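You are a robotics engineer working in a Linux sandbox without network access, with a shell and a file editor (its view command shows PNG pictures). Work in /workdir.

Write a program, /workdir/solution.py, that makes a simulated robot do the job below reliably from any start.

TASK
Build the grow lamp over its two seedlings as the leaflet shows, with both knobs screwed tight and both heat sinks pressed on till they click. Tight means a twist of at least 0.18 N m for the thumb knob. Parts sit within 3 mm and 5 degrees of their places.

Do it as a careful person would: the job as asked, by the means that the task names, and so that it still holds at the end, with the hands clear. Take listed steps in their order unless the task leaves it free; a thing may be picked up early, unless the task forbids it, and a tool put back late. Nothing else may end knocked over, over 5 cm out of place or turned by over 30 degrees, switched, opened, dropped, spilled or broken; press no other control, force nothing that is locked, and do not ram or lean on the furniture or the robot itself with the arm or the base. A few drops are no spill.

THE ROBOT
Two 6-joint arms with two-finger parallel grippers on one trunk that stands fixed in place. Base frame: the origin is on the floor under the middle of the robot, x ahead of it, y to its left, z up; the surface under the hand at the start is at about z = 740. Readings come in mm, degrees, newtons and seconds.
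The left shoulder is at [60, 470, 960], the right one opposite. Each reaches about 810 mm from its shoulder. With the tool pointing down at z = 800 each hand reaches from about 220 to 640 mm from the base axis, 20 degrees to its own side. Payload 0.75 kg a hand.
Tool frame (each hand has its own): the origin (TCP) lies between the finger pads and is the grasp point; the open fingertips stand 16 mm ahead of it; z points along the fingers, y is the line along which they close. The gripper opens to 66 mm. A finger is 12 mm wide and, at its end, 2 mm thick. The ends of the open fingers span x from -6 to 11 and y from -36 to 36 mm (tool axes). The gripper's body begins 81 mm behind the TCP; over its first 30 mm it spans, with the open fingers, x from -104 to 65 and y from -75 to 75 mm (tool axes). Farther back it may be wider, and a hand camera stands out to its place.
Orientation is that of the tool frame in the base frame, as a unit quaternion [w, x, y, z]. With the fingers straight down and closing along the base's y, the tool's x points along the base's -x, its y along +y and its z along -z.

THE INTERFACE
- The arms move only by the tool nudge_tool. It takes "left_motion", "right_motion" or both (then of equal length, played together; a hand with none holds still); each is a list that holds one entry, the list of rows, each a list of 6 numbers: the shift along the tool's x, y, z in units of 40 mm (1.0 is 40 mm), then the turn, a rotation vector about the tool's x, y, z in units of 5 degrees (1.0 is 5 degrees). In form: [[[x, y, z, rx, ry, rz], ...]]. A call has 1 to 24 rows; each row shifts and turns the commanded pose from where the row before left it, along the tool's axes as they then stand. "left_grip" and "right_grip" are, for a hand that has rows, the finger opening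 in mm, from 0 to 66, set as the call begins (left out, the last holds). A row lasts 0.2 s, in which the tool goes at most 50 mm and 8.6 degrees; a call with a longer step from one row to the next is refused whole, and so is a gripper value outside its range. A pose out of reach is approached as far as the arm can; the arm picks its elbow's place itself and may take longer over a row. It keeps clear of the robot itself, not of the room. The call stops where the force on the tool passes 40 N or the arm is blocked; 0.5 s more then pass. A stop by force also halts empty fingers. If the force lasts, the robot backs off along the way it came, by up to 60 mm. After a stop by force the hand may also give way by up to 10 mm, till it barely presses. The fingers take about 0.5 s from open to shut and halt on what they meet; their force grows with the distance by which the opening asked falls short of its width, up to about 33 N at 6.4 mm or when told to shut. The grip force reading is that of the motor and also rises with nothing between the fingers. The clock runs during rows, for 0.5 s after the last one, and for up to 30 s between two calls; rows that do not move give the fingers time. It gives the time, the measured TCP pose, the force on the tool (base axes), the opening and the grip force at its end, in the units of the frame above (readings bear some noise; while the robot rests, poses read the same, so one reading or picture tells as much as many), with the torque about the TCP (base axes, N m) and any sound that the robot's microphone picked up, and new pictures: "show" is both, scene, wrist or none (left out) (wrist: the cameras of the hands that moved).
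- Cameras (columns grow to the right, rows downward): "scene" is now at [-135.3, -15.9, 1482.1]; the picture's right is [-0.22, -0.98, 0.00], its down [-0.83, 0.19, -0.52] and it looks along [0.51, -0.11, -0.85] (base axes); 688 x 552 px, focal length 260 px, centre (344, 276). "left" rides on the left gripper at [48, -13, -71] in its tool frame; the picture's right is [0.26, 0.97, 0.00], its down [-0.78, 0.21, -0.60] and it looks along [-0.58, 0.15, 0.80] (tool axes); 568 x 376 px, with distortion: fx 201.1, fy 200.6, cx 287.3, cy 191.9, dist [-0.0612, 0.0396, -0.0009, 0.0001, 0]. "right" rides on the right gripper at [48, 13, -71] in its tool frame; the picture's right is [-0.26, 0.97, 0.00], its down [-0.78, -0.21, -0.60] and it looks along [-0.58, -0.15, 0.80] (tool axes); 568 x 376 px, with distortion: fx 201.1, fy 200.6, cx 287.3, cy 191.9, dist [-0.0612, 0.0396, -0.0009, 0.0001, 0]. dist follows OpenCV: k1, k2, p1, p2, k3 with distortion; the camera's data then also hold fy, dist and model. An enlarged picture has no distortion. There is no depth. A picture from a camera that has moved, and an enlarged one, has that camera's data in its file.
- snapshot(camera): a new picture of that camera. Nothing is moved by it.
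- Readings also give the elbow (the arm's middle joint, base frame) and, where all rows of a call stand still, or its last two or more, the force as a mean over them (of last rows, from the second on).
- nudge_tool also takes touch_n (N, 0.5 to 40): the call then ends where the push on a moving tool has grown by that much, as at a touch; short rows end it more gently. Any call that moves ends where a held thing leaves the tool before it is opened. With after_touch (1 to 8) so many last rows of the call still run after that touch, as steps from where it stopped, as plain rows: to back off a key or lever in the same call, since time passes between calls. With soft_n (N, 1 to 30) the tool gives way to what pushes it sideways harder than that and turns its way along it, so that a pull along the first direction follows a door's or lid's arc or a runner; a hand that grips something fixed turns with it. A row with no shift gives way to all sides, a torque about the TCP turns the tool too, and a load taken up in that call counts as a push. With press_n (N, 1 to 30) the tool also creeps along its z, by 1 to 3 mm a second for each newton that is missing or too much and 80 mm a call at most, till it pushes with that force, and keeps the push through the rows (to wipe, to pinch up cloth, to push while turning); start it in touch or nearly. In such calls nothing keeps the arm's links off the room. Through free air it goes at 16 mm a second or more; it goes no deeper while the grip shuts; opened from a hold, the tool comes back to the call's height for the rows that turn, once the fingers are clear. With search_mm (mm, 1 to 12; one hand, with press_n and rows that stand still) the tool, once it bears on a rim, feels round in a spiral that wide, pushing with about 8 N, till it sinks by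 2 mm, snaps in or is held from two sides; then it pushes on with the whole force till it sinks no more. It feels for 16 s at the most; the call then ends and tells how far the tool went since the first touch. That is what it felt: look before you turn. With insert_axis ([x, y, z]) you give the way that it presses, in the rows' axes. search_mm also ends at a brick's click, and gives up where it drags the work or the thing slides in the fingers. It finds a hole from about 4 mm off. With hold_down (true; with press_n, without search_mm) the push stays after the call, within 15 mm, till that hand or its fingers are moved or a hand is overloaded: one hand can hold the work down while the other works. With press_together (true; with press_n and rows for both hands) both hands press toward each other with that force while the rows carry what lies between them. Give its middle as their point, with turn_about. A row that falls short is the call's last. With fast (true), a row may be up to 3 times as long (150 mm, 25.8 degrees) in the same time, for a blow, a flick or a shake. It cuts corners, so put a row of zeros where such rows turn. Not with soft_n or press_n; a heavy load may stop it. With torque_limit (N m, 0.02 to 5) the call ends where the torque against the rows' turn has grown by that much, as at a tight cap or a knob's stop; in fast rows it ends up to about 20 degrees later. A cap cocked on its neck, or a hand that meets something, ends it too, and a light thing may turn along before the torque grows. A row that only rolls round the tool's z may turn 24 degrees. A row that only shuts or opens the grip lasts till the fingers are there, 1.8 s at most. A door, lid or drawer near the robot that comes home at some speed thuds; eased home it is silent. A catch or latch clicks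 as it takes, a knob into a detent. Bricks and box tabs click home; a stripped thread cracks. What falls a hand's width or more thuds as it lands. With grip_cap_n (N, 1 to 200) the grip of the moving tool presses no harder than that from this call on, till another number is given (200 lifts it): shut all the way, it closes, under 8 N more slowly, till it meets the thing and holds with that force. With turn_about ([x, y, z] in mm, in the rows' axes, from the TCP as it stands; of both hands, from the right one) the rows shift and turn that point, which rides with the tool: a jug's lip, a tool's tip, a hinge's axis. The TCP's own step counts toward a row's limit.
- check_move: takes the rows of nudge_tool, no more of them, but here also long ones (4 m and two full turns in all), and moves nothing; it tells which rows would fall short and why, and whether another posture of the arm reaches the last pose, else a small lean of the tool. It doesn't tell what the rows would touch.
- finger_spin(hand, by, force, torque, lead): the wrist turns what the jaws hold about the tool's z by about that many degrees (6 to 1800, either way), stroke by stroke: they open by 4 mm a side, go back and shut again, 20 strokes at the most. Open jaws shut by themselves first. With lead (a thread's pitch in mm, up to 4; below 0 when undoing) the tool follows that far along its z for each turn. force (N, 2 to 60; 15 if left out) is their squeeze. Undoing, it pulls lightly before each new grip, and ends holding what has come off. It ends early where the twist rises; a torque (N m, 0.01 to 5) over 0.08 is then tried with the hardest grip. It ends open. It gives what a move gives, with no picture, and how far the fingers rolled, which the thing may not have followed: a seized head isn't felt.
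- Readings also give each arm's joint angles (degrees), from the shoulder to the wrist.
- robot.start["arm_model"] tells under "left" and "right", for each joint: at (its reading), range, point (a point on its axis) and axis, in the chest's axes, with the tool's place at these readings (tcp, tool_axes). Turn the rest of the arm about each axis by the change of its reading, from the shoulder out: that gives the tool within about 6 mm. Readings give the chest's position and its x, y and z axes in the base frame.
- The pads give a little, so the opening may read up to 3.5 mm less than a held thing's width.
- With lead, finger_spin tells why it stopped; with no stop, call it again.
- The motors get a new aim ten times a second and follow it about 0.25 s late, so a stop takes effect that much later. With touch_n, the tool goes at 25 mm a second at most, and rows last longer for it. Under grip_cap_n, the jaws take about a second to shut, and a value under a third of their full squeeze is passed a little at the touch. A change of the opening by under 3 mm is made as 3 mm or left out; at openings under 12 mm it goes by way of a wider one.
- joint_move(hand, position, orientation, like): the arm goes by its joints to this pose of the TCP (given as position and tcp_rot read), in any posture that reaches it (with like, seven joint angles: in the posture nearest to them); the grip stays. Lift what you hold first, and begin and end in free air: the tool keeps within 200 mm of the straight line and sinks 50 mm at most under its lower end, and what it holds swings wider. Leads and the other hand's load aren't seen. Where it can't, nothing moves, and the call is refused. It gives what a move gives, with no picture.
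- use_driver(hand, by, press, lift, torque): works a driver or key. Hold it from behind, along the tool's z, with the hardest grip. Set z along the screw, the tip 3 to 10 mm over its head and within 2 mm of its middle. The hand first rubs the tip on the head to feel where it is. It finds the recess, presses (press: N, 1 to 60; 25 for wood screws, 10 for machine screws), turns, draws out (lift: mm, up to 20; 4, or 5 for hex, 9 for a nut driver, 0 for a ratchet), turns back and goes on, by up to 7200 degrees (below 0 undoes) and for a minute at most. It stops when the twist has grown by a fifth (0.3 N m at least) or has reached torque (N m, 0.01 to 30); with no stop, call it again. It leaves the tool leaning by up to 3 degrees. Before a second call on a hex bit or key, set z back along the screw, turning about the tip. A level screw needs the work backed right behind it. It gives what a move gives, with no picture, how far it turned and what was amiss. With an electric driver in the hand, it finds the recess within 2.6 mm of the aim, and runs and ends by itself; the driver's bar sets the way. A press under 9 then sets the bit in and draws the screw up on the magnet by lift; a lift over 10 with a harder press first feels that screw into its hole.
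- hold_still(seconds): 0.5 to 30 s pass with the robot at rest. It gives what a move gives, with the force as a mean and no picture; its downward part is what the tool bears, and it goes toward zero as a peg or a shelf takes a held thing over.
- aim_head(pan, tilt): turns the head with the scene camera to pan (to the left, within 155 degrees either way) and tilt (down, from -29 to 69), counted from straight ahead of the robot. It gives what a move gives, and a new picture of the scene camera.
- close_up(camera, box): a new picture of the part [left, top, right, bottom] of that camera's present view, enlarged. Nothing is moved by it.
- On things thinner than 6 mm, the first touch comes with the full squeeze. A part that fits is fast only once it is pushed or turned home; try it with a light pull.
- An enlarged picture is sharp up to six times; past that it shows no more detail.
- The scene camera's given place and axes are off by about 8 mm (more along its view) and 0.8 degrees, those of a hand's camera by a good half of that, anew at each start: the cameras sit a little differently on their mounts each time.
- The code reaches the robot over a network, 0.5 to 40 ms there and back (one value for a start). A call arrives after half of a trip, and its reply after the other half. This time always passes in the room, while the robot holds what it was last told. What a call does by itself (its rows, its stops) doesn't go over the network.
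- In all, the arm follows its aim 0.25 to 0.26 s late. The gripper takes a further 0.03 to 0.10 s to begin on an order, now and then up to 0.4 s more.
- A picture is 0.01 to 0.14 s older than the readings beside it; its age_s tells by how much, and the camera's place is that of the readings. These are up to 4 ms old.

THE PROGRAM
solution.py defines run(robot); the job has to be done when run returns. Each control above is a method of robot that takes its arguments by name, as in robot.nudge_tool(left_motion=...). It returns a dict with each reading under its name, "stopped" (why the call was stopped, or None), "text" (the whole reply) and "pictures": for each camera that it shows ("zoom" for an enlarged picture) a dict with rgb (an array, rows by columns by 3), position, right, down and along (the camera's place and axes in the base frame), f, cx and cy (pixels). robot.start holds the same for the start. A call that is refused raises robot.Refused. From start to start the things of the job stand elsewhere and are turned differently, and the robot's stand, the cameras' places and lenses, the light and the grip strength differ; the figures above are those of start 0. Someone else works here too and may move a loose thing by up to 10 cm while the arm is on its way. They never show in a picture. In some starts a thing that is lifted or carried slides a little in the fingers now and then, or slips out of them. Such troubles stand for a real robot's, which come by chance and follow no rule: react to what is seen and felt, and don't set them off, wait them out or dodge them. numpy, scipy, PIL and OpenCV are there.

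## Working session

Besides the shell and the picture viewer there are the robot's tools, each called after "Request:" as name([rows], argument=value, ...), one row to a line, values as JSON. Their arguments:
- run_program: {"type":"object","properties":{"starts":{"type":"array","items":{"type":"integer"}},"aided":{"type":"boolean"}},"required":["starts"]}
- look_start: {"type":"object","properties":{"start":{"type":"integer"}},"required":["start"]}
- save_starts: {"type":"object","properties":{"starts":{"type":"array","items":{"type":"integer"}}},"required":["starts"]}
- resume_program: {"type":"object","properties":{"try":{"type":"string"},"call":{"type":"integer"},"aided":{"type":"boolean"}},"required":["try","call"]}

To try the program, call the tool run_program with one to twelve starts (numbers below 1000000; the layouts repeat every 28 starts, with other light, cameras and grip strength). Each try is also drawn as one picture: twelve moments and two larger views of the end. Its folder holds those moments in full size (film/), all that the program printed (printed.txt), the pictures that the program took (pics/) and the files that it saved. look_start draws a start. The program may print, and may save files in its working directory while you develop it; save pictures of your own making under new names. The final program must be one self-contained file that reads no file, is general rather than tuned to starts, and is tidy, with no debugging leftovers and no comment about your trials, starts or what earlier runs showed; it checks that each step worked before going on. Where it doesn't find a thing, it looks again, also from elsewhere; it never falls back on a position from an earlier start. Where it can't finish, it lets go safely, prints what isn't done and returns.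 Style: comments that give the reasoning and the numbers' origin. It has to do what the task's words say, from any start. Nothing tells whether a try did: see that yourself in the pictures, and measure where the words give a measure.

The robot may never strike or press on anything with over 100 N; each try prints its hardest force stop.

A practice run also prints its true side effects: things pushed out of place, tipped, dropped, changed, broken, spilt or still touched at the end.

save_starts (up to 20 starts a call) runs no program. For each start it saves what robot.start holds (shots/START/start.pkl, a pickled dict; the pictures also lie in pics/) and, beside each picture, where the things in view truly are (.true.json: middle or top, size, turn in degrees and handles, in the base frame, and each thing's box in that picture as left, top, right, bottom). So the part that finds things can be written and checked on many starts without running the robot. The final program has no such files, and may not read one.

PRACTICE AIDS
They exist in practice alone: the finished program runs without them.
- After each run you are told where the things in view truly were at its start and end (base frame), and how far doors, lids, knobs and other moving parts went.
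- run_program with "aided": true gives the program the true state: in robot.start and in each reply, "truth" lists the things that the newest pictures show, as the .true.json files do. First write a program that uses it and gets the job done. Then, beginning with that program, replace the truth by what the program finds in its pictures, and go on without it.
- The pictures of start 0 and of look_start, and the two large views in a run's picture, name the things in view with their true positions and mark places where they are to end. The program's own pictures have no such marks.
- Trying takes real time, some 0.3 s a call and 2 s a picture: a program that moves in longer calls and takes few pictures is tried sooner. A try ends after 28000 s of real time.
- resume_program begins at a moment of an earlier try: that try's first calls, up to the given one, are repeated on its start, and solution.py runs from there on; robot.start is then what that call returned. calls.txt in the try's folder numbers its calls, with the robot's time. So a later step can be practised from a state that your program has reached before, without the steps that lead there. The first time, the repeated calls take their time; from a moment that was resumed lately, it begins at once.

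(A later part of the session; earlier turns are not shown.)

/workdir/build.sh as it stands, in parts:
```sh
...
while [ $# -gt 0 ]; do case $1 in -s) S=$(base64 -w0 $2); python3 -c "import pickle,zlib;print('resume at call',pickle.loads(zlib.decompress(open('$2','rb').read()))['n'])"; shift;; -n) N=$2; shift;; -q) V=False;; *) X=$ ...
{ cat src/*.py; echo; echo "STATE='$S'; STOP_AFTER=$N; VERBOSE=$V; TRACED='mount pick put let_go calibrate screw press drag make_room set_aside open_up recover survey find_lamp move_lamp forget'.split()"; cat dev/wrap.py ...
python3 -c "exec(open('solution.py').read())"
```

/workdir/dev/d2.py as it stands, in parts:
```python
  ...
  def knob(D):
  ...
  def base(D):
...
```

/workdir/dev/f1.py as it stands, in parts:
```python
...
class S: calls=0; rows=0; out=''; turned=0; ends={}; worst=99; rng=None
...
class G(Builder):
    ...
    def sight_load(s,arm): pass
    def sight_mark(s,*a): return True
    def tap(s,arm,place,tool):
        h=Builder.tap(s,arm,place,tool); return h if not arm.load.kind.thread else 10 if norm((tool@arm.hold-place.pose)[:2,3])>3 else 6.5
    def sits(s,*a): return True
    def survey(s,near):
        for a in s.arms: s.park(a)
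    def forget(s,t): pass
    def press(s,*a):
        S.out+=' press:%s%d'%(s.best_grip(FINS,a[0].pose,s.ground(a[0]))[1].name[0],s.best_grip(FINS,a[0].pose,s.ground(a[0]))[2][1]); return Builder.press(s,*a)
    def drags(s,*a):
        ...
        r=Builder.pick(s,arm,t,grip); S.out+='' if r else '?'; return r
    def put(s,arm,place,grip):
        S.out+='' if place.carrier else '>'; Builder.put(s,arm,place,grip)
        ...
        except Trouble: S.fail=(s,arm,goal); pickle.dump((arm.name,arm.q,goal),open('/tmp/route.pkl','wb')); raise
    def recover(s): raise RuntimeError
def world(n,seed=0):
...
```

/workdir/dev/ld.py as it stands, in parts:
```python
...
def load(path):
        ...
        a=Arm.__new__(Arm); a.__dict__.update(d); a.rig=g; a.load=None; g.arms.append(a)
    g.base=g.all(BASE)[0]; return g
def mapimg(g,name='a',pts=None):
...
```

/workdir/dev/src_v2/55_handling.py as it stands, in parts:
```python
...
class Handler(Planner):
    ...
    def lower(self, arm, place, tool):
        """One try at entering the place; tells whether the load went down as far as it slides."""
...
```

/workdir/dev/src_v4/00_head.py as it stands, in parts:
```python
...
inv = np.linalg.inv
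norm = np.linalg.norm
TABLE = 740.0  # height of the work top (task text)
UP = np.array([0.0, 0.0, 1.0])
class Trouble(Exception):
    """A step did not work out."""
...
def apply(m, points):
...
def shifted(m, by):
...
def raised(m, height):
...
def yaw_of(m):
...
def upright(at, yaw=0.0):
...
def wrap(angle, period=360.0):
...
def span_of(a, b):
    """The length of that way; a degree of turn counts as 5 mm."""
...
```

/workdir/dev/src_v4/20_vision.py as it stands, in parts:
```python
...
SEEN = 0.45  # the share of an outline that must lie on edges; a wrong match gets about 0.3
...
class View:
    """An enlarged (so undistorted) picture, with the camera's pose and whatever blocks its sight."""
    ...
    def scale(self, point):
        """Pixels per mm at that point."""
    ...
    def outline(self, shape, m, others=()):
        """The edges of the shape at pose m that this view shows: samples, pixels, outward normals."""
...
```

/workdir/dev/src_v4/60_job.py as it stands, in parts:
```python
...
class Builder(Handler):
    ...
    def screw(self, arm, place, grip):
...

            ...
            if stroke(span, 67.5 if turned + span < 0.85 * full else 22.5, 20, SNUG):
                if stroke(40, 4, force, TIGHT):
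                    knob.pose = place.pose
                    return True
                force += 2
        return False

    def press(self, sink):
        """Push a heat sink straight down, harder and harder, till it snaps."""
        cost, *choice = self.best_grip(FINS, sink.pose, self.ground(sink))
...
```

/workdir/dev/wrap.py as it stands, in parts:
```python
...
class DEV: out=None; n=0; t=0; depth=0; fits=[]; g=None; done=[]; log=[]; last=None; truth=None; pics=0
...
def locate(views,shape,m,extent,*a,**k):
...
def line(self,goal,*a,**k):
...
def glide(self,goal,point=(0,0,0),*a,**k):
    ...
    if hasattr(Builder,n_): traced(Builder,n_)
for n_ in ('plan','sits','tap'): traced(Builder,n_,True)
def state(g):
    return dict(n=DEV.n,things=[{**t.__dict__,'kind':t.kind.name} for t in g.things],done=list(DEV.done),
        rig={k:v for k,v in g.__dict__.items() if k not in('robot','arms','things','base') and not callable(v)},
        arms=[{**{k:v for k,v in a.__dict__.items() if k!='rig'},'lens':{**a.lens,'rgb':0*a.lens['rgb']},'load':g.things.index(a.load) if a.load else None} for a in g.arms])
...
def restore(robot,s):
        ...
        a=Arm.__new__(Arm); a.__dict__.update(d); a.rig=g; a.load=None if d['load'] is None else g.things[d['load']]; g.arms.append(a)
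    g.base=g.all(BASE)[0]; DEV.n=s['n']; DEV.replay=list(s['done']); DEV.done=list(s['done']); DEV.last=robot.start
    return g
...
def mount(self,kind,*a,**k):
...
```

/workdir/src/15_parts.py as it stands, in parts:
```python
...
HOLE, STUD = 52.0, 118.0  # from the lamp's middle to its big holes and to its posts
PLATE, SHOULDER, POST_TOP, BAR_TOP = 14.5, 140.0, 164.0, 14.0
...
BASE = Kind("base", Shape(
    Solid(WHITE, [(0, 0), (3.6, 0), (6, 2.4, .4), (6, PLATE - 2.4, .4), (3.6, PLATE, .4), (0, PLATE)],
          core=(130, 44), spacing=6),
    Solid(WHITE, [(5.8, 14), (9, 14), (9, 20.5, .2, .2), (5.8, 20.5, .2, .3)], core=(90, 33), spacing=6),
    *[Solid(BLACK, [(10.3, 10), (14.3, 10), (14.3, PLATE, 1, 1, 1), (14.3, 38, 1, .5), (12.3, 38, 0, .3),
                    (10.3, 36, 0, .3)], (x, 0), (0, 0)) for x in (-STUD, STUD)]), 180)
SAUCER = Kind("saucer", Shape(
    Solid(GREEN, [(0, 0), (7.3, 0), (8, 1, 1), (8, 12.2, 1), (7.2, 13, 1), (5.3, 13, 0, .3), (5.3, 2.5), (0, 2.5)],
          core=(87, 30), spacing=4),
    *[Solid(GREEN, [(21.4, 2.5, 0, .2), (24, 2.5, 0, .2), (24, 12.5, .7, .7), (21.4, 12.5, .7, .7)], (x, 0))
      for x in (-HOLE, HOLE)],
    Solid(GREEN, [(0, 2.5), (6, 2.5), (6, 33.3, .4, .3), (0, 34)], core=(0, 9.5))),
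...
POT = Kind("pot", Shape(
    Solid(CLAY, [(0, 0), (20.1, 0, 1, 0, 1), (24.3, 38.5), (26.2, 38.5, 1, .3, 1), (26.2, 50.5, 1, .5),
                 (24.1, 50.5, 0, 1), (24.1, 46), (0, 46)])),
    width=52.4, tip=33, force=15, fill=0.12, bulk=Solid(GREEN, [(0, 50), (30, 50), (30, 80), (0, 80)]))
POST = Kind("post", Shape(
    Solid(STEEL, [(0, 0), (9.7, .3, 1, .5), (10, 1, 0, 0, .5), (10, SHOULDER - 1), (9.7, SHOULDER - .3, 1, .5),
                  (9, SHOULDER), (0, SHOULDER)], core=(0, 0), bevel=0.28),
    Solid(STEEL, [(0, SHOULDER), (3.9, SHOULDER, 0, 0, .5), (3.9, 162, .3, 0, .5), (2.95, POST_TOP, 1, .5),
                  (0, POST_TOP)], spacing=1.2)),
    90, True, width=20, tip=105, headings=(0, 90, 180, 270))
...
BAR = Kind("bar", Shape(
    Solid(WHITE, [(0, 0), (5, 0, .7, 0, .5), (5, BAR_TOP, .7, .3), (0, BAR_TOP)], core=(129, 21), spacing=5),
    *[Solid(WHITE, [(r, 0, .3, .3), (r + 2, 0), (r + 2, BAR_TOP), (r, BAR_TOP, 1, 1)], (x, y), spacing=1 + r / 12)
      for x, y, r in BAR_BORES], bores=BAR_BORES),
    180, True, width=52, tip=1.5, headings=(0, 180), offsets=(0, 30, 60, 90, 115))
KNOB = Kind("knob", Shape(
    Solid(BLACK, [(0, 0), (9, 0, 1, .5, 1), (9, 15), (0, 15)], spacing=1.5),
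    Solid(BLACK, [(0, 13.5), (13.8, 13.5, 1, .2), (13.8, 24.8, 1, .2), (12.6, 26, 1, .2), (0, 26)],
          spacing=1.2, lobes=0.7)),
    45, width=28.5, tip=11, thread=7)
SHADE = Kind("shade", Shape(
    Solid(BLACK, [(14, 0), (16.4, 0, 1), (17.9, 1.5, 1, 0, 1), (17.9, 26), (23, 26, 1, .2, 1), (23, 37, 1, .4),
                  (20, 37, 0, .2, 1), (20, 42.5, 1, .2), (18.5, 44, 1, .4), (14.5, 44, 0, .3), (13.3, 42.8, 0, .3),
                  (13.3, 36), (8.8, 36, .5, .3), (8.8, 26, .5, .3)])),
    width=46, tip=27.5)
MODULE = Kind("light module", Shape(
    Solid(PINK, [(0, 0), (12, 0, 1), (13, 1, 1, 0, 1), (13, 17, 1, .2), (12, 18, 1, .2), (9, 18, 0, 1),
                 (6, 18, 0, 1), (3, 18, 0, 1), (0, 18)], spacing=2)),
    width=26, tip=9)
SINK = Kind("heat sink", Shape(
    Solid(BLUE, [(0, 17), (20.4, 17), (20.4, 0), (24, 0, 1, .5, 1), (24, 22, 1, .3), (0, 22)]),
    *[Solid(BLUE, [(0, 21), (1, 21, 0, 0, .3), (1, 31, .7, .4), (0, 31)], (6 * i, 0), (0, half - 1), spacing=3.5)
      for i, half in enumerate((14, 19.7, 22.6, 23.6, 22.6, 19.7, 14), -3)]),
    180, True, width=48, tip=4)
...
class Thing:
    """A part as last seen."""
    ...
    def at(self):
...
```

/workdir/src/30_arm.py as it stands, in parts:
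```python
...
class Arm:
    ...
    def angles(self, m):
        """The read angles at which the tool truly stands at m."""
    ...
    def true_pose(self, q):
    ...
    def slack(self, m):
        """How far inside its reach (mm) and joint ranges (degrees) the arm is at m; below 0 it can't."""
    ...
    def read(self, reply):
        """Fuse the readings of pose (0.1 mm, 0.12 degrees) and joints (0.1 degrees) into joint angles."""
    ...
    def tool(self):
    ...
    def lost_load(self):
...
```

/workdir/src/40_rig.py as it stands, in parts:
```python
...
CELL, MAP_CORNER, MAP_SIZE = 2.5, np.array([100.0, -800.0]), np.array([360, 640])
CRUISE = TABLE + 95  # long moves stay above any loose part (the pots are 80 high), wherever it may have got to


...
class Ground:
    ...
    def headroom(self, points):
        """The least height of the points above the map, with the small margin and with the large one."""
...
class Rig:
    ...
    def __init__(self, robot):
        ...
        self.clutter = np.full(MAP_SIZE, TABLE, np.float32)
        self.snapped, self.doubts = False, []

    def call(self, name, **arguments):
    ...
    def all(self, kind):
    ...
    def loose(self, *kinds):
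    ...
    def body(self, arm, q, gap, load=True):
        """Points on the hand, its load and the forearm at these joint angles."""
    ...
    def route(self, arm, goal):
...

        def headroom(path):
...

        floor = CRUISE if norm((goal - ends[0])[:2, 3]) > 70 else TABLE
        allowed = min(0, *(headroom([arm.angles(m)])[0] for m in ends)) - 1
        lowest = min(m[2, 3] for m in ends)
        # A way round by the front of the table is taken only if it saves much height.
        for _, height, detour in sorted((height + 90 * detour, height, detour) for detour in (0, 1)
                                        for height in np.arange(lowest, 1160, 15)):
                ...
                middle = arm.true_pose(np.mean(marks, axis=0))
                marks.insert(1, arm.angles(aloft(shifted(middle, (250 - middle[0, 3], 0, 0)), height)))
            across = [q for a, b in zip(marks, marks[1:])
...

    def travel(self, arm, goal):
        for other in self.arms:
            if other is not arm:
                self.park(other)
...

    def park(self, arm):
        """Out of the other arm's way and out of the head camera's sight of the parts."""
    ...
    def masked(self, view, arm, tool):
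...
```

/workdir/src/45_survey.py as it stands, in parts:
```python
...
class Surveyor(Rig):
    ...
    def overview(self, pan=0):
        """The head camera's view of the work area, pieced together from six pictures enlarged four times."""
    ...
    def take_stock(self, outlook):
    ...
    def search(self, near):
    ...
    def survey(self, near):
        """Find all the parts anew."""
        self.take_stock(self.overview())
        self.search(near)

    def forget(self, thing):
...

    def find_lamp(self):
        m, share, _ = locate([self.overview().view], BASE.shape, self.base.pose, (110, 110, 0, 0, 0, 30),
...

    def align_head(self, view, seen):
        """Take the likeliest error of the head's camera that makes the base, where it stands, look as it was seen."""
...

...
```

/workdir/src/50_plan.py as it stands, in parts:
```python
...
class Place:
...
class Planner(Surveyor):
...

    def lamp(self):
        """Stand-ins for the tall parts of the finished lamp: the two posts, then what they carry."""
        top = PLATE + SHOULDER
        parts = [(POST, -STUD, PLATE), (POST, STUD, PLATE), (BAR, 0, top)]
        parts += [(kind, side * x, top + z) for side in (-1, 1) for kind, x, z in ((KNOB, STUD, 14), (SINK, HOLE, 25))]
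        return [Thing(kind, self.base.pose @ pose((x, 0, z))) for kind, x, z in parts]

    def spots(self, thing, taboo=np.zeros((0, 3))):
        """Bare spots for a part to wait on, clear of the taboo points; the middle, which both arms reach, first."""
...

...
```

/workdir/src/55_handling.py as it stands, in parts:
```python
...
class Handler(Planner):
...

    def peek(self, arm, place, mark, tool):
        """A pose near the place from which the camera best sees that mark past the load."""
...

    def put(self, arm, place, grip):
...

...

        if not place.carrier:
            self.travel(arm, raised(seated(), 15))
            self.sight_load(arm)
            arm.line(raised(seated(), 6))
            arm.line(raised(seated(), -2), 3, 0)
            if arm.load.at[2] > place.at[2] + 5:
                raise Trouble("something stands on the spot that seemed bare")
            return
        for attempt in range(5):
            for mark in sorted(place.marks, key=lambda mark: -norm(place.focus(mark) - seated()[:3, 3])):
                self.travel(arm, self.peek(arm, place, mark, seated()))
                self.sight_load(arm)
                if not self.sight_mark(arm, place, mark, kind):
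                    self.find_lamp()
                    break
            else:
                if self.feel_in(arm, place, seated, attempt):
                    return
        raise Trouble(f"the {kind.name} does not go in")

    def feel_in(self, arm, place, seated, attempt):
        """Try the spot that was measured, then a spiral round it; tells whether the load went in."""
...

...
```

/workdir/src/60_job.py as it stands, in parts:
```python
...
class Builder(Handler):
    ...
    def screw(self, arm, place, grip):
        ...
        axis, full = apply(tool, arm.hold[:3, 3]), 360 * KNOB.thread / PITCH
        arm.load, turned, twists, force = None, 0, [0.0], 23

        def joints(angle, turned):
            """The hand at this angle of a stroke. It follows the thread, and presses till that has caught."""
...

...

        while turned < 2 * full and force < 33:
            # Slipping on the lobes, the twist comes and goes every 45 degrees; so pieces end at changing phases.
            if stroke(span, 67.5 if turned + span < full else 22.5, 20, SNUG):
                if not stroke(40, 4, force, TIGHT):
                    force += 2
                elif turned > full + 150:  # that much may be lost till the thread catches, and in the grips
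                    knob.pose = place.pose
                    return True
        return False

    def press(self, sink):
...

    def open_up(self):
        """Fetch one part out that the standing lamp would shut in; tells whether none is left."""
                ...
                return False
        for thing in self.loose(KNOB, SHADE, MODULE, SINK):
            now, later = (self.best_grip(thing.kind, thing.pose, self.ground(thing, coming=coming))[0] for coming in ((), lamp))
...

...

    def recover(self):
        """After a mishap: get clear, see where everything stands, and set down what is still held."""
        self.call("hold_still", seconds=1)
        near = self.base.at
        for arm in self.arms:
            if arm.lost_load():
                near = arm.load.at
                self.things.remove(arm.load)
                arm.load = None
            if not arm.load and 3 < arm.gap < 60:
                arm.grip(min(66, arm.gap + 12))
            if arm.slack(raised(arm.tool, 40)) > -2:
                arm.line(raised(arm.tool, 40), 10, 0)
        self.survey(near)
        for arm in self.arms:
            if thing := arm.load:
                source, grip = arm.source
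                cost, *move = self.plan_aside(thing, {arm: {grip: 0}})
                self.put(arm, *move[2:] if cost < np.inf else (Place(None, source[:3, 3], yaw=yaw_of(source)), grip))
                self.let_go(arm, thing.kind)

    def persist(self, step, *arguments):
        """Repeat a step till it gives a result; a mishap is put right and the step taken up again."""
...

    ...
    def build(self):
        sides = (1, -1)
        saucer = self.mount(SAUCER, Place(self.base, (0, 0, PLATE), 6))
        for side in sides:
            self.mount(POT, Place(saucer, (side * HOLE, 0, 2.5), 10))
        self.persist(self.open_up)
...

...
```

```bash
cd /workdir; cat /tmp/bash_jobs.1000/5fb6d20800e3/stdout | cut -c1-260; cat > dev/slides.py <<'EOF'
import re,sys,glob
# slides: large corrections of sight_load
for f in sorted(sum([glob.glob('/workdir/runs/%s_start*/out.txt'%r) for r in sys.argv[1:]],[])):
    L=open(f).read().split('\n'); held=None; out=[]; n=0
    for l in L:
        m=re.match(r' *(\d+) +(\d+) +put . \w+',l)
        p=re.match(r' *(\d+) +(\d+) +pick . ([a-z ]+)\[',l)
        if p: kind=p[3]; t0=int(p[2])
        if m: held=kind; n+=1
        if re.search(r'let_go|screw|recover',l): held=None
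        q=re.match(r' *(\d+) +(\d+) +fit#\d+ ([a-z ]+) ([\d.]+) .* d \[(.*)\]',l)
        if q and q[3]==held and float(q[4])>.6:
            d=[float(x) for x in q[5].split()]
            if abs(d[2])>3.2 or abs(d[0])>4.5 or abs(d[4])>4: out.append('%s@%s(x%.0f z%.0f r%.0f)'%(held,q[1],d[0],d[2],d[4]))
        if 'left the tool' in l: out.append('DROP %s'%kind)
    print(f.split('/')[3],n,' '.join(out)[:400])
EOF
python3 dev/slides.py 019 023 024
```

```text
21 sau:r0 pot:l0 pot:l0> pot:r0 sin:r0? sin:r0> pos:l0> pos:r0 pos:l0 bar:l25@30 kno:r0/112 mod:r15? kno:r50> kno:l0/112 sha:r0 sha:r20 mod:r0 mod:r20 sin:r0 press:r0 sin:r25 press:l5 | 594 calls 3913 rows 42s
21 sau:r0 pot:l0 pot:l0? pos:l0> pot:l25 sin:r0? sin:r0> pos:r0 pos:l0 bar:l25@30? bar:l30@30 kno:r0/112 kno:r45? mod:r15> kno:r50> kno:l0/112 sha:r0 sha:r20 mod:r0 mod:l5 sin:r0 press:r0 sin:r25 press:l5 | 598 calls 3962 rows 49s
21 sau:r0 pot:l0 pot:l0? pot:l0> pot:r0 sin:r0> pos:l0> pos:r0 pos:l0 bar:l25@30 kno:r0/112 kno:r45? kno:r50> kno:l0/112 sha:r0 sha:r20 mod:r0 mod:r20 sin:r0 press:r0 sin:r25 press:l5 | 593 calls 3909 rows 39s
21 sau:r0 pot:l0 pot:l0? pot:l35 sin:r0> pos:l0> pos:r0 pos:l0 bar:l25@30? bar:r25@60 kno:r0/112 kno:r45? kno:r45> kno:l0/112 sha:r0 sha:r20 mod:r0 mod:r20 sin:r0 press:r0 sin:r25? sin:r25 press:l5 | 586 calls 3900 rows 39s
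019_start0 17 
019_start2 8 
019_start3 6 bar@227(x0 z-5 r-0)
019_start5 7 bar@214(x-0 z-9 r-0) DROP bar
023_start0 18 
023_start2 18 bar@315(x0 z-3 r5) light module@751(x-1 z-4 r-0)
023_start3 16 DROP bar bar@209(x0 z0 r5)
023_start5 21 pot@99(x-2 z-5 r0)
024_start0 17 saucer@56(x0 z-4 r-1) bar@226(x-0 z-1 r-5) knob@303(x0 z-6 r0) knob@338(x6 z-1 r1) knob@350(x-0 z-0 r11) DROP knob knob@484(x-0 z-4 r-0) knob@709(x-0 z-3 r0)
024_start1 15 
024_start4 15 bar@244(x-2 z-1 r-8)
024_start5 17 
024_start6 16 DROP saucer
024_start7 16 bar@250(x0 z0 r5)
024_start8 17 
024_start9 3 
```

```bash
cd /workdir; grep -c find_lamp runs/02[34]*/out.txt | tr '\n' ' '; python3 - <<'EOF'
p='src/55_handling.py'; s=open(p).read()
a=s.index('    def peek('); b=s.index('    def put(')
s=s[:a]+'''    def peeks(self, arm, place, mark, tool):
        """Poses near the place from which the camera sees that mark past the load, the best first."""
        ground, thing, found = self.ground(), arm.load, [(-np.inf, raised(tool, place.clear + 20))]
        level, focus = upright(tool[:3, 3], yaw_of(tool)), place.focus(mark)
        far = apply(inv(level), focus)[0] * (thing.kind is BAR)
        for ahead, aside, above in itertools.product(np.arange(min(far, 0) - 25, max(far, 0) + 26, 25),
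                                                     (-50, -25, 0, 25, 50), (20, 35)):
            m = shifted(tool, level[:3, :3] @ (ahead, aside, place.clear + above))
            if arm.slack(m) < 0 or ground.headroom(self.body(arm, arm.angles(m), arm.gap))[0] < 8:
                continue
            view = self.masked(View(arm.lens, m @ arm.mount), arm, m)
            edges = view.outline(mark.kind.shape, mark.pose, [(thing.kind.shape, m @ arm.hold)])[0]
            seen = edges.weight[norm(apply(mark.pose, edges.at) - focus, axis=1) < thing.kind.surround].sum()
            found.append((np.log(1 + seen * view.scale(focus)) - norm([ahead, aside, above]) / 250, m))
        return [m for _, m in sorted(found, key=lambda option: -option[0])]

'''+s[b:]
a=s.index('        if not place.carrier:\n            self.travel'); b=s.index('    def feel_in(')
s=s[:a]+'''        if not place.carrier:
            self.travel(arm, raised(seated(), 25))
            self.sight_load(arm)
            arm.line(raised(seated(), 12))
            self.lower(arm, place, seated(), 12)
            return
        for attempt in range(4):
            for mark in sorted(place.marks, key=lambda mark: -norm(place.focus(mark) - seated()[:3, 3])):
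                for m in self.peeks(arm, place, mark, seated())[:7:3]:
                    self.travel(arm, m)
                    self.sight_load(arm)
                    if self.sight_mark(arm, place, mark, kind):
                        break
                else:
                    raise Trouble(f"the place for the {kind.name} is not seen")
            if self.feel_in(arm, place, seated, attempt):
                return
        raise Trouble(f"the {kind.name} does not go in")

'''+s[b:]
a=s.index('    def tap('); b=s.index('    def sits(')
s=s[:a]+'''    def lower(self, arm, place, tool, level):
        """From that level over the tool's pose, lower the load till it is held up; gives its height over its seat."""
        seat = (tool @ arm.hold)[2, 3]
        height = arm.load.at[2] - seat
        while level > -9:
            # The arm presses with 2 N for each mm that it stays behind, so steps are short near the rim and the seat.
            before, step = height, 7 if 8 < height < place.depth - 4 else 4
            level -= step
            arm.line(raised(tool, level), 3, 0)
            height = arm.load.at[2] - seat
            if height > level + 2.5 and (height > before - step / 3 or height < 1.5):
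                break
        return height

    def tap(self, arm, place, tool):
        """Bring the load straight down on its place once; gives how high over its seat it then is."""
        load, level = arm.load, place.depth + 4
        if norm((arm.tool - tool)[:2, 3]) > 8:
            arm.line(raised(tool, max(place.clear + 18, (arm.true_pose(arm.plan) - tool)[2, 3] - 10)))
            arm.line(raised(tool, level + 10))
        arm.glide(raised(tool, level), arm.hold[:3, 3], 0.6, 0.5 * load.kind.per_mm)
        height = self.lower(arm, place, tool, level)
        # The bar swings between the pads if only one end finds its stud, and a knob's slide in them would mislead.
        if load.kind is KNOB or load.kind is BAR and height < place.depth - 4:
            self.sight_load(arm)
            ends = np.outer((-1, 1), (STUD * (load.kind is BAR), 0, 0))
            height = apply(load.pose, ends)[:, 2].max() - place.pose[2, 3]
        return height

'''+s[b:]
open(p,'w').write(s)

p='src/45_survey.py'; s=open(p).read()
a=s.index('    def find_lamp('); b=s.index('    def align_head(')
s=s[:a]+s[b:]
s=s.replace('''        """Find all the parts anew."""
        self.take_stock(self.overview())
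''','''        """Find the lamp and the loose parts anew."""
        head = self.overview()
        m, share, _ = locate([head.view], BASE.shape, self.base.pose, (110, 110, 0, 0, 0, 30), (5, 5, .1, .1, .1, 5),
                             [(thing.kind.shape, thing.pose) for thing in self.things if thing is not self.base])
        if share > SEEN + 0.1 and span_of(self.base.pose, m) > 12:
            self.move_lamp(self.base.pose, m)
        self.take_stock(head)
''')
open(p,'w').write(s)

p='src/40_rig.py'; s=open(p).read()
s=s.replace('''CRUISE = TABLE + 95  # long moves stay above any loose part (the pots are 80 high), wherever it may have got to
''','')
s=s.replace('''        floor = CRUISE if norm((goal - ends[0])[:2, 3]) > 70 else TABLE
''','''        # Long moves stay above the small loose parts, wherever they may have got to.
        tallest = max([0] + [thing.kind.height for thing in self.loose(POT, SHADE, SINK) if thing is not arm.load])
        floor = TABLE + (max(tallest, 30) + 15) * (norm((goal - ends[0])[:2, 3]) > 70)
''')
s=s.replace('''        # A way round by the front of the table is taken only if it saves much height.
''','''        # A way round in front of the lamp is taken only if it saves much height.
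''')
s=s.replace("(250 - middle[0, 3], 0, 0)","(self.base.at[0] - 160 - middle[0, 3], 0, 0)")
open(p,'w').write(s)

p='src/60_job.py'; s=open(p).read()
a=s.index('    def recover('); b=s.index('    def persist(')
s=s[:a]+'''    def recover(self):
        """After a mishap: get clear, set down what is still held, and see where everything stands."""
        self.call("hold_still", seconds=1)
        for arm in self.arms:
            if arm.lost_load():
                self.things.remove(arm.load)
                arm.load = None
            if not arm.load and 3 < arm.gap < 60:
                arm.grip(min(66, arm.gap + 12))
        arm = max(self.arms, key=lambda arm: arm.tool[0, 3])  # the other one is parked
        near = arm.tool[:3, 3]
        if arm.slack(raised(arm.tool, 40)) > -2:
            arm.line(raised(arm.tool, 40), 10, 0)
        if thing := arm.load:
            source, grip = arm.source
            cost, *move = self.plan_aside(thing, {arm: {grip: 0}})
            self.put(arm, *move[2:] if cost < np.inf else (Place(None, source[:3, 3], yaw=yaw_of(source)), grip))
            self.let_go(arm, thing.kind)
            self.forget(thing)
        self.survey(near)

'''+s[b:]
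s=s.replace("        arm = max(self.arms, key=lambda arm: arm.tool[0, 3])  # the other one is parked\n","        arm = self.active\n")
open(p,'w').write(s)
p='src/40_rig.py'; s=open(p).read()
s=s.replace('''        self.snapped, self.doubts = False, []
''','''        self.active, self.snapped, self.doubts = self.arms[0], False, []
''')
s=s.replace('''    def travel(self, arm, goal):
''','''    def travel(self, arm, goal):
        self.active = arm
''')
open(p,'w').write(s)
p='dev/wrap.py'; s=open(p).read()
s=s.replace("if k not in('robot','arms','things','base')","if k not in('robot','arms','things','base','active')").replace("g.base=g.all(BASE)[0]; DEV.n","g.base=g.all(BASE)[0]; g.active=g.arms[0]; DEV.n")
open(p,'w').write(s)
p='dev/ld.py'; s=open(p).read()
s=s.replace("g.base=g.all(BASE)[0]; return g","g.base=g.all(BASE)[0]; g.active=g.arms[0]; return g")
open(p,'w').write(s)
EOF
sed -n '/    def carry/,/    def set_aside/p' src/60_job.py; grep -n "CRUISE" src/*.py; cd dev; (python3 f1.py 1 0 3 & python3 f1.py 1 27; wait) | cut -c1-300
```

```text
runs/023_start0/out.txt:0 runs/023_start2/out.txt:0 runs/023_start3/out.txt:0 runs/023_start5/out.txt:5 runs/024_start0/out.txt:19 runs/024_start1/out.txt:0 runs/024_start4/out.txt:0 runs/024_start5/out.txt:0 runs/024_start6/out.txt:0 runs/024_start7/out.txt:1 runs/024_start8/out.txt:0 runs/024_start9/out.txt:0     def carry(self, thing, arm, grip, place, end):
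        """Take the thing to a place, and screw it down there if it needs that; tells whether it is there."""
        if not self.pick(arm, thing, grip):
            return False
        self.snapped = False
        self.put(arm, place, end)
        loose = thing.kind.thread and place.carrier and not self.screw(arm, place, end)
        self.let_go(arm, thing.kind)
        if not self.snapped and not self.sits(arm, thing, place):
            return False
        if loose:
            self.doubts.append(f"a {thing.kind.name} is on its stud but not tight")
        return True

    def set_aside(self, thing, taboo=np.zeros((0, 3))):
Mishap: no grip reaches the knob
 0 sau:r0 pot:r10 pot:l10? pot:l10 pos:l0> pos:r0 pos:l20? pos:l20 bar:r20@30 kno:r0/112 kno:r0> XXX | 302 calls 1958 rows 18s
Mishap: no grip reaches the knob
27 sau:r20 pot:l0> pot:r10 pot:l30 sha:r0> drag:r130 kno:r0> pos:l15? pos:l20> pos:r5 pos:l35? pos:l35 bar:r35 kno:r5/186 XXX | 415 calls 2691 rows 31s
Mishap: no grip reaches the knob
 3 sau:l0 pot:l0 pot:l0 pos:l15 pos:l0 bar:l10 kno:r10/186 kno:r0? kno:r5> XXX | 355 calls 2271 rows 17s
```

```bash
cd /workdir; python3 - <<'EOF'
p='src/60_job.py'; s=open(p).read()
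s=s.replace('''        arm.load, turned, twists, force = None, 0, [0.0], 23
''','''        arm.load, turned, twists, force = None, 0, [0.0], 23
        self.forget(knob)  # should a grip fail now, it must not be lifted off: that would pull the post out
''')
s=s.replace('''        while turned < 2 * full and force < 33:
''','''        tight = False
        while not tight and turned < 2 * full and force < 33:
''')
s=s.replace('''                if not stroke(40, 4, force, TIGHT):
                    force += 2
                elif turned > full + 150:  # that much may be lost till the thread catches, and in the grips
                    knob.pose = place.pose
                    return True
        return False
''','''                if stroke(40, 4, force, TIGHT):
                    tight = turned > full + 150  # that much may be lost till the thread catches, and in the grips
                else:
                    force += 2
        knob.pose = place.pose
        self.things.append(knob)
        return tight
''')
open(p,'w').write(s)
p='dev/f1.py'; s=open(p).read()
s=s.replace("    def sits(s,*a): return True\n","    def sits(s,arm,t,place): t.pose=shifted(t.pose,(0,0,place.pose[2,3]-t.at[2])); return True\n")
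s=s.replace("    def forget(s,t): pass\n","    def forget(s,t):\n        if t.kind is KNOB: Builder.forget(s,t)\n")
open(p,'w').write(s)
p='dev/wrap.py'; s=open(p).read()
s=s.replace("for n_ in ('plan','sits','tap')","for n_ in ('plan','sits','tap')")
open(p,'w').write(s)
EOF
cd dev; export OMP_NUM_THREADS=1; (python3 f1.py 1 0 3 21 & python3 f1.py 1 27 14; wait) | cut -c1-300; cd ..; ./build.sh
```

```text
 0 sau:r0 pot:r10 pot:l10? pot:l10 pos:l0> pos:r0 pos:l20? pos:l20 bar:r10@90 kno:r0/112 kno:r0> kno:l0/112 sha:r0 sha:r20 mod:r0 mod:l15 sin:r0? sin:r0 press:r0 sin:r25? sin:r25 press:l15 | 580 calls 3808 rows 28s
27 sau:r20 pot:l0> pot:r10 pot:l30 sha:r0> drag:r130 kno:r0> pos:l15? pos:l20> pos:r5 pos:l35? pos:l35 bar:r35 kno:r10/186 kno:r0> kno:l25/282 sha:r15 sha:r35 mod:r20 mod:l35 sin:r20 press:r20 sin:r35 press:r35 | 877 calls 5370 rows 42s
Mishap: no grip reaches the bar
14 sau:l0 pot:l5 pot:l0? pot:l15 XXX | 57 calls 331 rows 4s
 3 sau:l0 pot:l0 pot:l0 pos:l15 pos:l0 bar:l10 kno:r10/186 kno:r0? kno:r5> kno:l0/112 sha:l10 sha:r5> sha:l0 mod:l0 mod:l0 sin:r25 press:l5 sin:r10? sin:r10> sin:l0 press:l0 | 669 calls 4341 rows 34s
21 sau:r0 pot:l0 pot:l0> pot:r0 sin:r0? sin:r0> pos:l0> pos:r0 pos:l0 bar:l15@60? bar:r15@90 kno:r0/112 mod:r15? kno:r50> kno:l0/112 sha:r0 sha:r20 mod:r0 mod:r20 sin:r0 press:r0 sin:r25 press:l10 | 615 calls 4000 rows 47s
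```

```bash
cd /workdir/dev; export OMP_NUM_THREADS=1; cat > x9.py <<'EOF'
exec(open('f1.py').read().split("if __name__")[0])
for seed in (1,2,3):
    g=world(14,seed); bar=g.all(BAR)[0]; mov=g.loose(*SMALL)
    g.things=[t for t in g.things if t.kind not in (SAUCER,POT)]; mov=g.loose(*SMALL)
    print(bar.at,yaw_of(bar.pose),g.base.at,[a.zero for a in g.arms])
    then=g.ground(bar,*mov,coming=g.lamp()[:2])
    print('now',[(a.name,g.grips(a,BAR,bar.pose,g.ground(bar,*mov))) for a in g.arms])
    D=list(g.drags(bar,g.ground(bar,*mov)))
    print([(round(c,1),arm.name[0],m[:2,3].round().astype(int).tolist(),round(yaw_of(m)),len(g.grips(arm,BAR,m,then))) for c,arm,tools,m,sw in D])
    for arm in g.arms:
        for side in (-1,1):
            over=pose(apply(bar.pose,(side*HOLE,0,0))+2.5*UP); print(arm.name,side,'best slack %.1f'%max(arm.slack(over@BAR.grip(h,l)) for h in range(0,360,15) for l in LEANS),end='; ')
    print()
EOF
python3 x9.py | cut -c1-900
```

```text
[620.  98. 740.] -102.0 [500. 124. 740.] [array([-0.7, -0.4,  0.2, -0.8,  0.5,  1.2]), array([-0.7,  0.4, -0.2,  3.1,  0.7, -0.8])]
now [('right', {}), ('left', {})]
[(np.float64(2.3), 'l', [624, 107], -103, 0), (np.float64(2.5), 'l', [633, 125], -105, 0), (np.float64(2.7), 'l', [641, 142], -106, 0), (np.float64(2.3), 'l', [622, 108], -102, 0), (np.float64(2.5), 'l', [625, 127], -102, 0), (np.float64(2.7), 'l', [629, 147], -102, 0), (np.float64(2.9), 'l', [633, 167], -101, 0), (np.float64(3.1), 'l', [636, 186], -101, 0), (np.float64(3.3), 'l', [640, 206], -101, 0), (np.float64(3.5), 'l', [643, 226], -101, 0), (np.float64(2.3), 'l', [619, 108], -101, 0), (np.float64(2.5), 'l', [618, 127], -99, 0), (np.float64(2.7), 'l', [616, 147], -97, 1), (np.float64(2.3), 'l', [617, 106], -100, 0), (np.float64(2.5), 'l',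 [610, 123], -96, 4), (np.float64(2.7), 'l', [603, 140], -93, 28), (np.float64(2.3), 'l', [615, 104], -99, 0), (np.float64(2.5), 'l', [604, 116], -95, 15), (np.float64(2.7), 'l', [592, 129], -90, 12), (np.float64(2.3), 'l', [613, 101], -99, 0), (np.
right -1 best slack -10.0; right 1 best slack -8.4; left -1 best slack 13.4; left 1 best slack 7.6; 
[620.  98. 740.] -102.0 [500. 124. 740.] [array([-0.3,  0.3,  0.4,  1.5,  1.8, -0.6]), array([ 0.3, -0.1, -0.6, -1.1,  0.1, -1.4])]
now [('right', {}), ('left', {})]
[(np.float64(2.3), 'l', [624, 107], -103, 0), (np.float64(2.5), 'l', [633, 125], -105, 0), (np.float64(2.7), 'l', [641, 142], -106, 0), (np.float64(2.3), 'l', [622, 108], -102, 0), (np.float64(2.5), 'l', [625, 127], -102, 0), (np.float64(2.7), 'l', [629, 147], -102, 0), (np.float64(2.9), 'l', [633, 167], -101, 0), (np.float64(3.1), 'l', [636, 186], -101, 0), (np.float64(3.3), 'l', [640, 206], -101, 0), (np.float64(3.5), 'l', [643, 226], -101, 0), (np.float64(2.3), 'l', [619, 108], -101, 0), (np.float64(2.5), 'l', [618, 127], -99, 0), (np.float64(2.7), 'l', [616, 147], -97, 0), (np.float64(2.3), 'l', [617, 106], -100, 0), (np.float64(2.5), 'l', [610, 123], -96, 3), (np.float64(2.7), 'l', [603, 140], -93, 23), (np.float64(2.3), 'l', [615, 104], -99, 0), (np.float64(2.5), 'l', [604, 116], -95, 12), (np.float64(2.7), 'l', [592, 129], -90, 12), (np.float64(2.3), 'l', [613, 101], -99, 0), (np.
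right -1 best slack -10.0; right 1 best slack -7.8; left -1 best slack 12.9; left 1 best slack 7.1; 
[620.  98. 740.] -102.0 [500. 124. 740.] [array([ 0.6,  0.1, -0.2, -1.9, -1.9,  0. ]), array([-0.4, -0.3, -0.1, -0.1, -2.3,  1.4])]
now [('right', {}), ('left', {})]
[(np.float64(2.3), 'l', [624, 107], -103, 0), (np.float64(2.5), 'l', [633, 125], -105, 0), (np.float64(2.7), 'l', [641, 142], -106, 0), (np.float64(2.3), 'l', [622, 108], -102, 0), (np.float64(2.5), 'l', [625, 127], -102, 0), (np.float64(2.7), 'l', [629, 147], -102, 0), (np.float64(2.9), 'l', [633, 167], -101, 0), (np.float64(3.1), 'l', [636, 186], -101, 0), (np.float64(3.3), 'l', [640, 206], -101, 0), (np.float64(3.5), 'l', [643, 226], -101, 0), (np.float64(2.3), 'l', [619, 108], -101, 0), (np.float64(2.5), 'l', [618, 127], -99, 0), (np.float64(2.7), 'l', [616, 147], -97, 0), (np.float64(2.3), 'l', [617, 106], -100, 0), (np.float64(2.5), 'l', [610, 123], -96, 3), (np.float64(2.7), 'l', [603, 140], -93, 23), (np.float64(2.3), 'l', [615, 104], -99, 0), (np.float64(2.5), 'l', [604, 116], -95, 12), (np.float64(2.7), 'l', [592, 129], -90, 12), (np.float64(2.3), 'l', [613, 101], -99, 0), (np.
right -1 best slack -10.0; right 1 best slack -7.9; left -1 best slack 12.7; left 1 best slack 6.8; 
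```

```bash
cd /workdir/dev; export OMP_NUM_THREADS=1; cat > x9.py <<'EOF'
exec(open('f1.py').read().split("if __name__")[0])
for seed in (1,2):
    g=world(14,seed); S.out=''
    for a in g.arms: g.park(a)
    s=g.mount(SAUCER, Place(g.base, (0, 0, PLATE), 6))
    for side in (1,-1): g.mount(POT, Place(s, (side * HOLE, 0, 2.5), 10))
    bar=g.all(BAR)[0]; mov=g.loose(*SMALL); then=g.ground(bar,*mov,coming=g.lamp()[:2])
    print([t.at for t in g.all(POT)],s.at)
    D=list(g.drags(bar,g.ground(bar,*mov)))
    print(len(D),[('%.1f'%c,m[:2,3].round().astype(int).tolist(),round(yaw_of(m)),k) for c,arm,tools,m,sw in D for k in [len(g.grips(arm,BAR,m,then))] if k][:8])
    r=g.plan_room(bar,g.lamp()[:2],g.loose(POST)); print(r[0],[(t.kind.name,t.at) for t in r[1]])
    for t in r[1]:
        starts={arm:g.grips(arm,t.kind,t.pose,g.ground(t)) for arm in g.arms}; print({a.name:len(v) for a,v in starts.items()},g.plan_aside(t,starts,r[2])[0],g.spots(t,r[2]))
EOF
python3 x9.py | cut -c1-600
```

```text
[array([499.1, 176. , 757. ]), array([500.9,  72. , 757. ])] [500.  124.  754.5]
18 []Traceback (most recent call last):
  File "/workdir/dev/x9.py", line 11, in <module>
    r=g.plan_room(bar,g.lamp()[:2],g.loose(POST)); print(r[0],[(t.kind.name,t.at) for t in r[1]])
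                                                                                           ~^^^
IndexError: tuple index out of range
```

```bash
cd /workdir; python3 - <<'EOF'
p='src/50_plan.py'; s=open(p).read()
a=s.index('    def lamp('); b=s.index('    def spots(')
s=s[:a]+'''    def lamp(self):
        """Stand-ins for the tall parts of the finished lamp: pots and posts, then what the posts carry."""
        top = PLATE + SHOULDER
        parts = ((POT, HOLE, PLATE + 2.5), (POST, STUD, PLATE), (BAR, 0, top), (KNOB, STUD, top + BAR_TOP),
                 (SINK, HOLE, top + 25))
        return [Thing(kind, self.base.pose @ pose((side * x, 0, z))) for kind, x, z in parts for side in (-1, 1)]

'''+s[b:]
open(p,'w').write(s)
p='src/60_job.py'; s=open(p).read()
a=s.index('    def open_up('); b=s.index('        for thing in self.loose(KNOB, SHADE, MODULE, SINK):')
s=s[:a]+'''    def free_bar(self):
        """Work towards a grip on the bar that will still be possible beside pots and posts; tells if there is one."""
        coming, gone = self.lamp()[:4], self.loose(POT, POST)
        for bar in self.loose(BAR):
            if self.best_grip(BAR, bar.pose, self.ground(bar, *gone, coming=coming))[0] == np.inf:
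                self.make_room([bar], coming, gone)
                return False
        return True

    def open_up(self):
        """Fetch one part out that the standing lamp would shut in; tells whether none is left."""
        lamp = self.lamp()
'''+s[b:]
s=s.replace('''        saucer = self.mount(SAUCER, Place(self.base, (0, 0, PLATE), 6))
''','''        saucer = self.mount(SAUCER, Place(self.base, (0, 0, PLATE), 6))
        self.persist(self.free_bar)
''')
open(p,'w').write(s)
EOF
cd dev; export OMP_NUM_THREADS=1; (python3 f1.py 1 14 20 27 9 22 23 > /tmp/a.txt & python3 f1.py 2 14 20 27 9 22 23 > /tmp/b.txt; wait); cat /tmp/a.txt /tmp/b.txt | sed -E 's/ kno:[lr][0-9]+\/.*\|/ |/' | cut -c1-200
```

```text
14 sau:l0 drag:l30 pot:l5 pot:l0 pos:l30? pos:l30 pos:l0 bar:l15@90? bar:l20@90 | 650 calls 4156 rows 27s
20 sau:l20 drag:l30 pot:l25 pos:l5? pos:l5> pot:l20 pos:r0 pos:l0 bar:l10@90 | 616 calls 4017 rows 29s
27 sau:r20 sha:r0> drag:r130 pot:l0> pot:r10 pot:l30 kno:r0> pos:l15? pos:l20> pos:r5 pos:l35? pos:l35 bar:r35 | 883 calls 5406 rows 45s
 9 sau:l0 pot:l5 pot:l0 mod:r0> pos:l30? pos:l30 pos:l0? pos:l0 bar:l25@60? bar:l15@90 | 685 calls 4367 rows 31s
22 sau:l0 pot:l0 pot:l0 mod:r0> pos:l25? pos:l25 pos:l0? pos:l0 bar:l5@115? drag:l70 bar:l10 | 694 calls 4426 rows 37s
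23 sau:l0 pot:l10 pot:l0 kno:r0> pos:l35 pos:l0 bar:l25@115 | 574 calls 3712 rows 32s
14 sau:l0 drag:l30 pot:l5 pot:l0 pos:l30 pos:l0 bar:l15@90 | 739 calls 4437 rows 27s
20 sau:l20 drag:l30 pot:l25 pos:l5> pot:l20 pos:r0 pos:l0? pos:l0 bar:l30@30 kno:r10? | 627 calls 4092 rows 27s
27 sau:r20 sha:r0> drag:r130 pot:l0> pot:r10 pot:l30 kno:r0> pos:l15? pos:l20> pos:r5 pos:l35? pos:l35 bar:r35 | 904 calls 5562 rows 47s
 9 sau:l0 pot:l5 pot:l0 mod:r0> pos:l30 pos:l0 bar:l25@60? bar:l20@90 | 683 calls 4319 rows 31s
22 sau:l0 pot:l0 pot:l0 mod:r0> pos:l25 pos:l0 bar:l10@115 | 682 calls 4304 rows 33s
23 sau:l0 pot:l10 pot:l0 kno:r0> pos:l35? pos:l35 pos:l0 bar:l25@115? bar:l35@115 | 576 calls 3740 rows 30s
```

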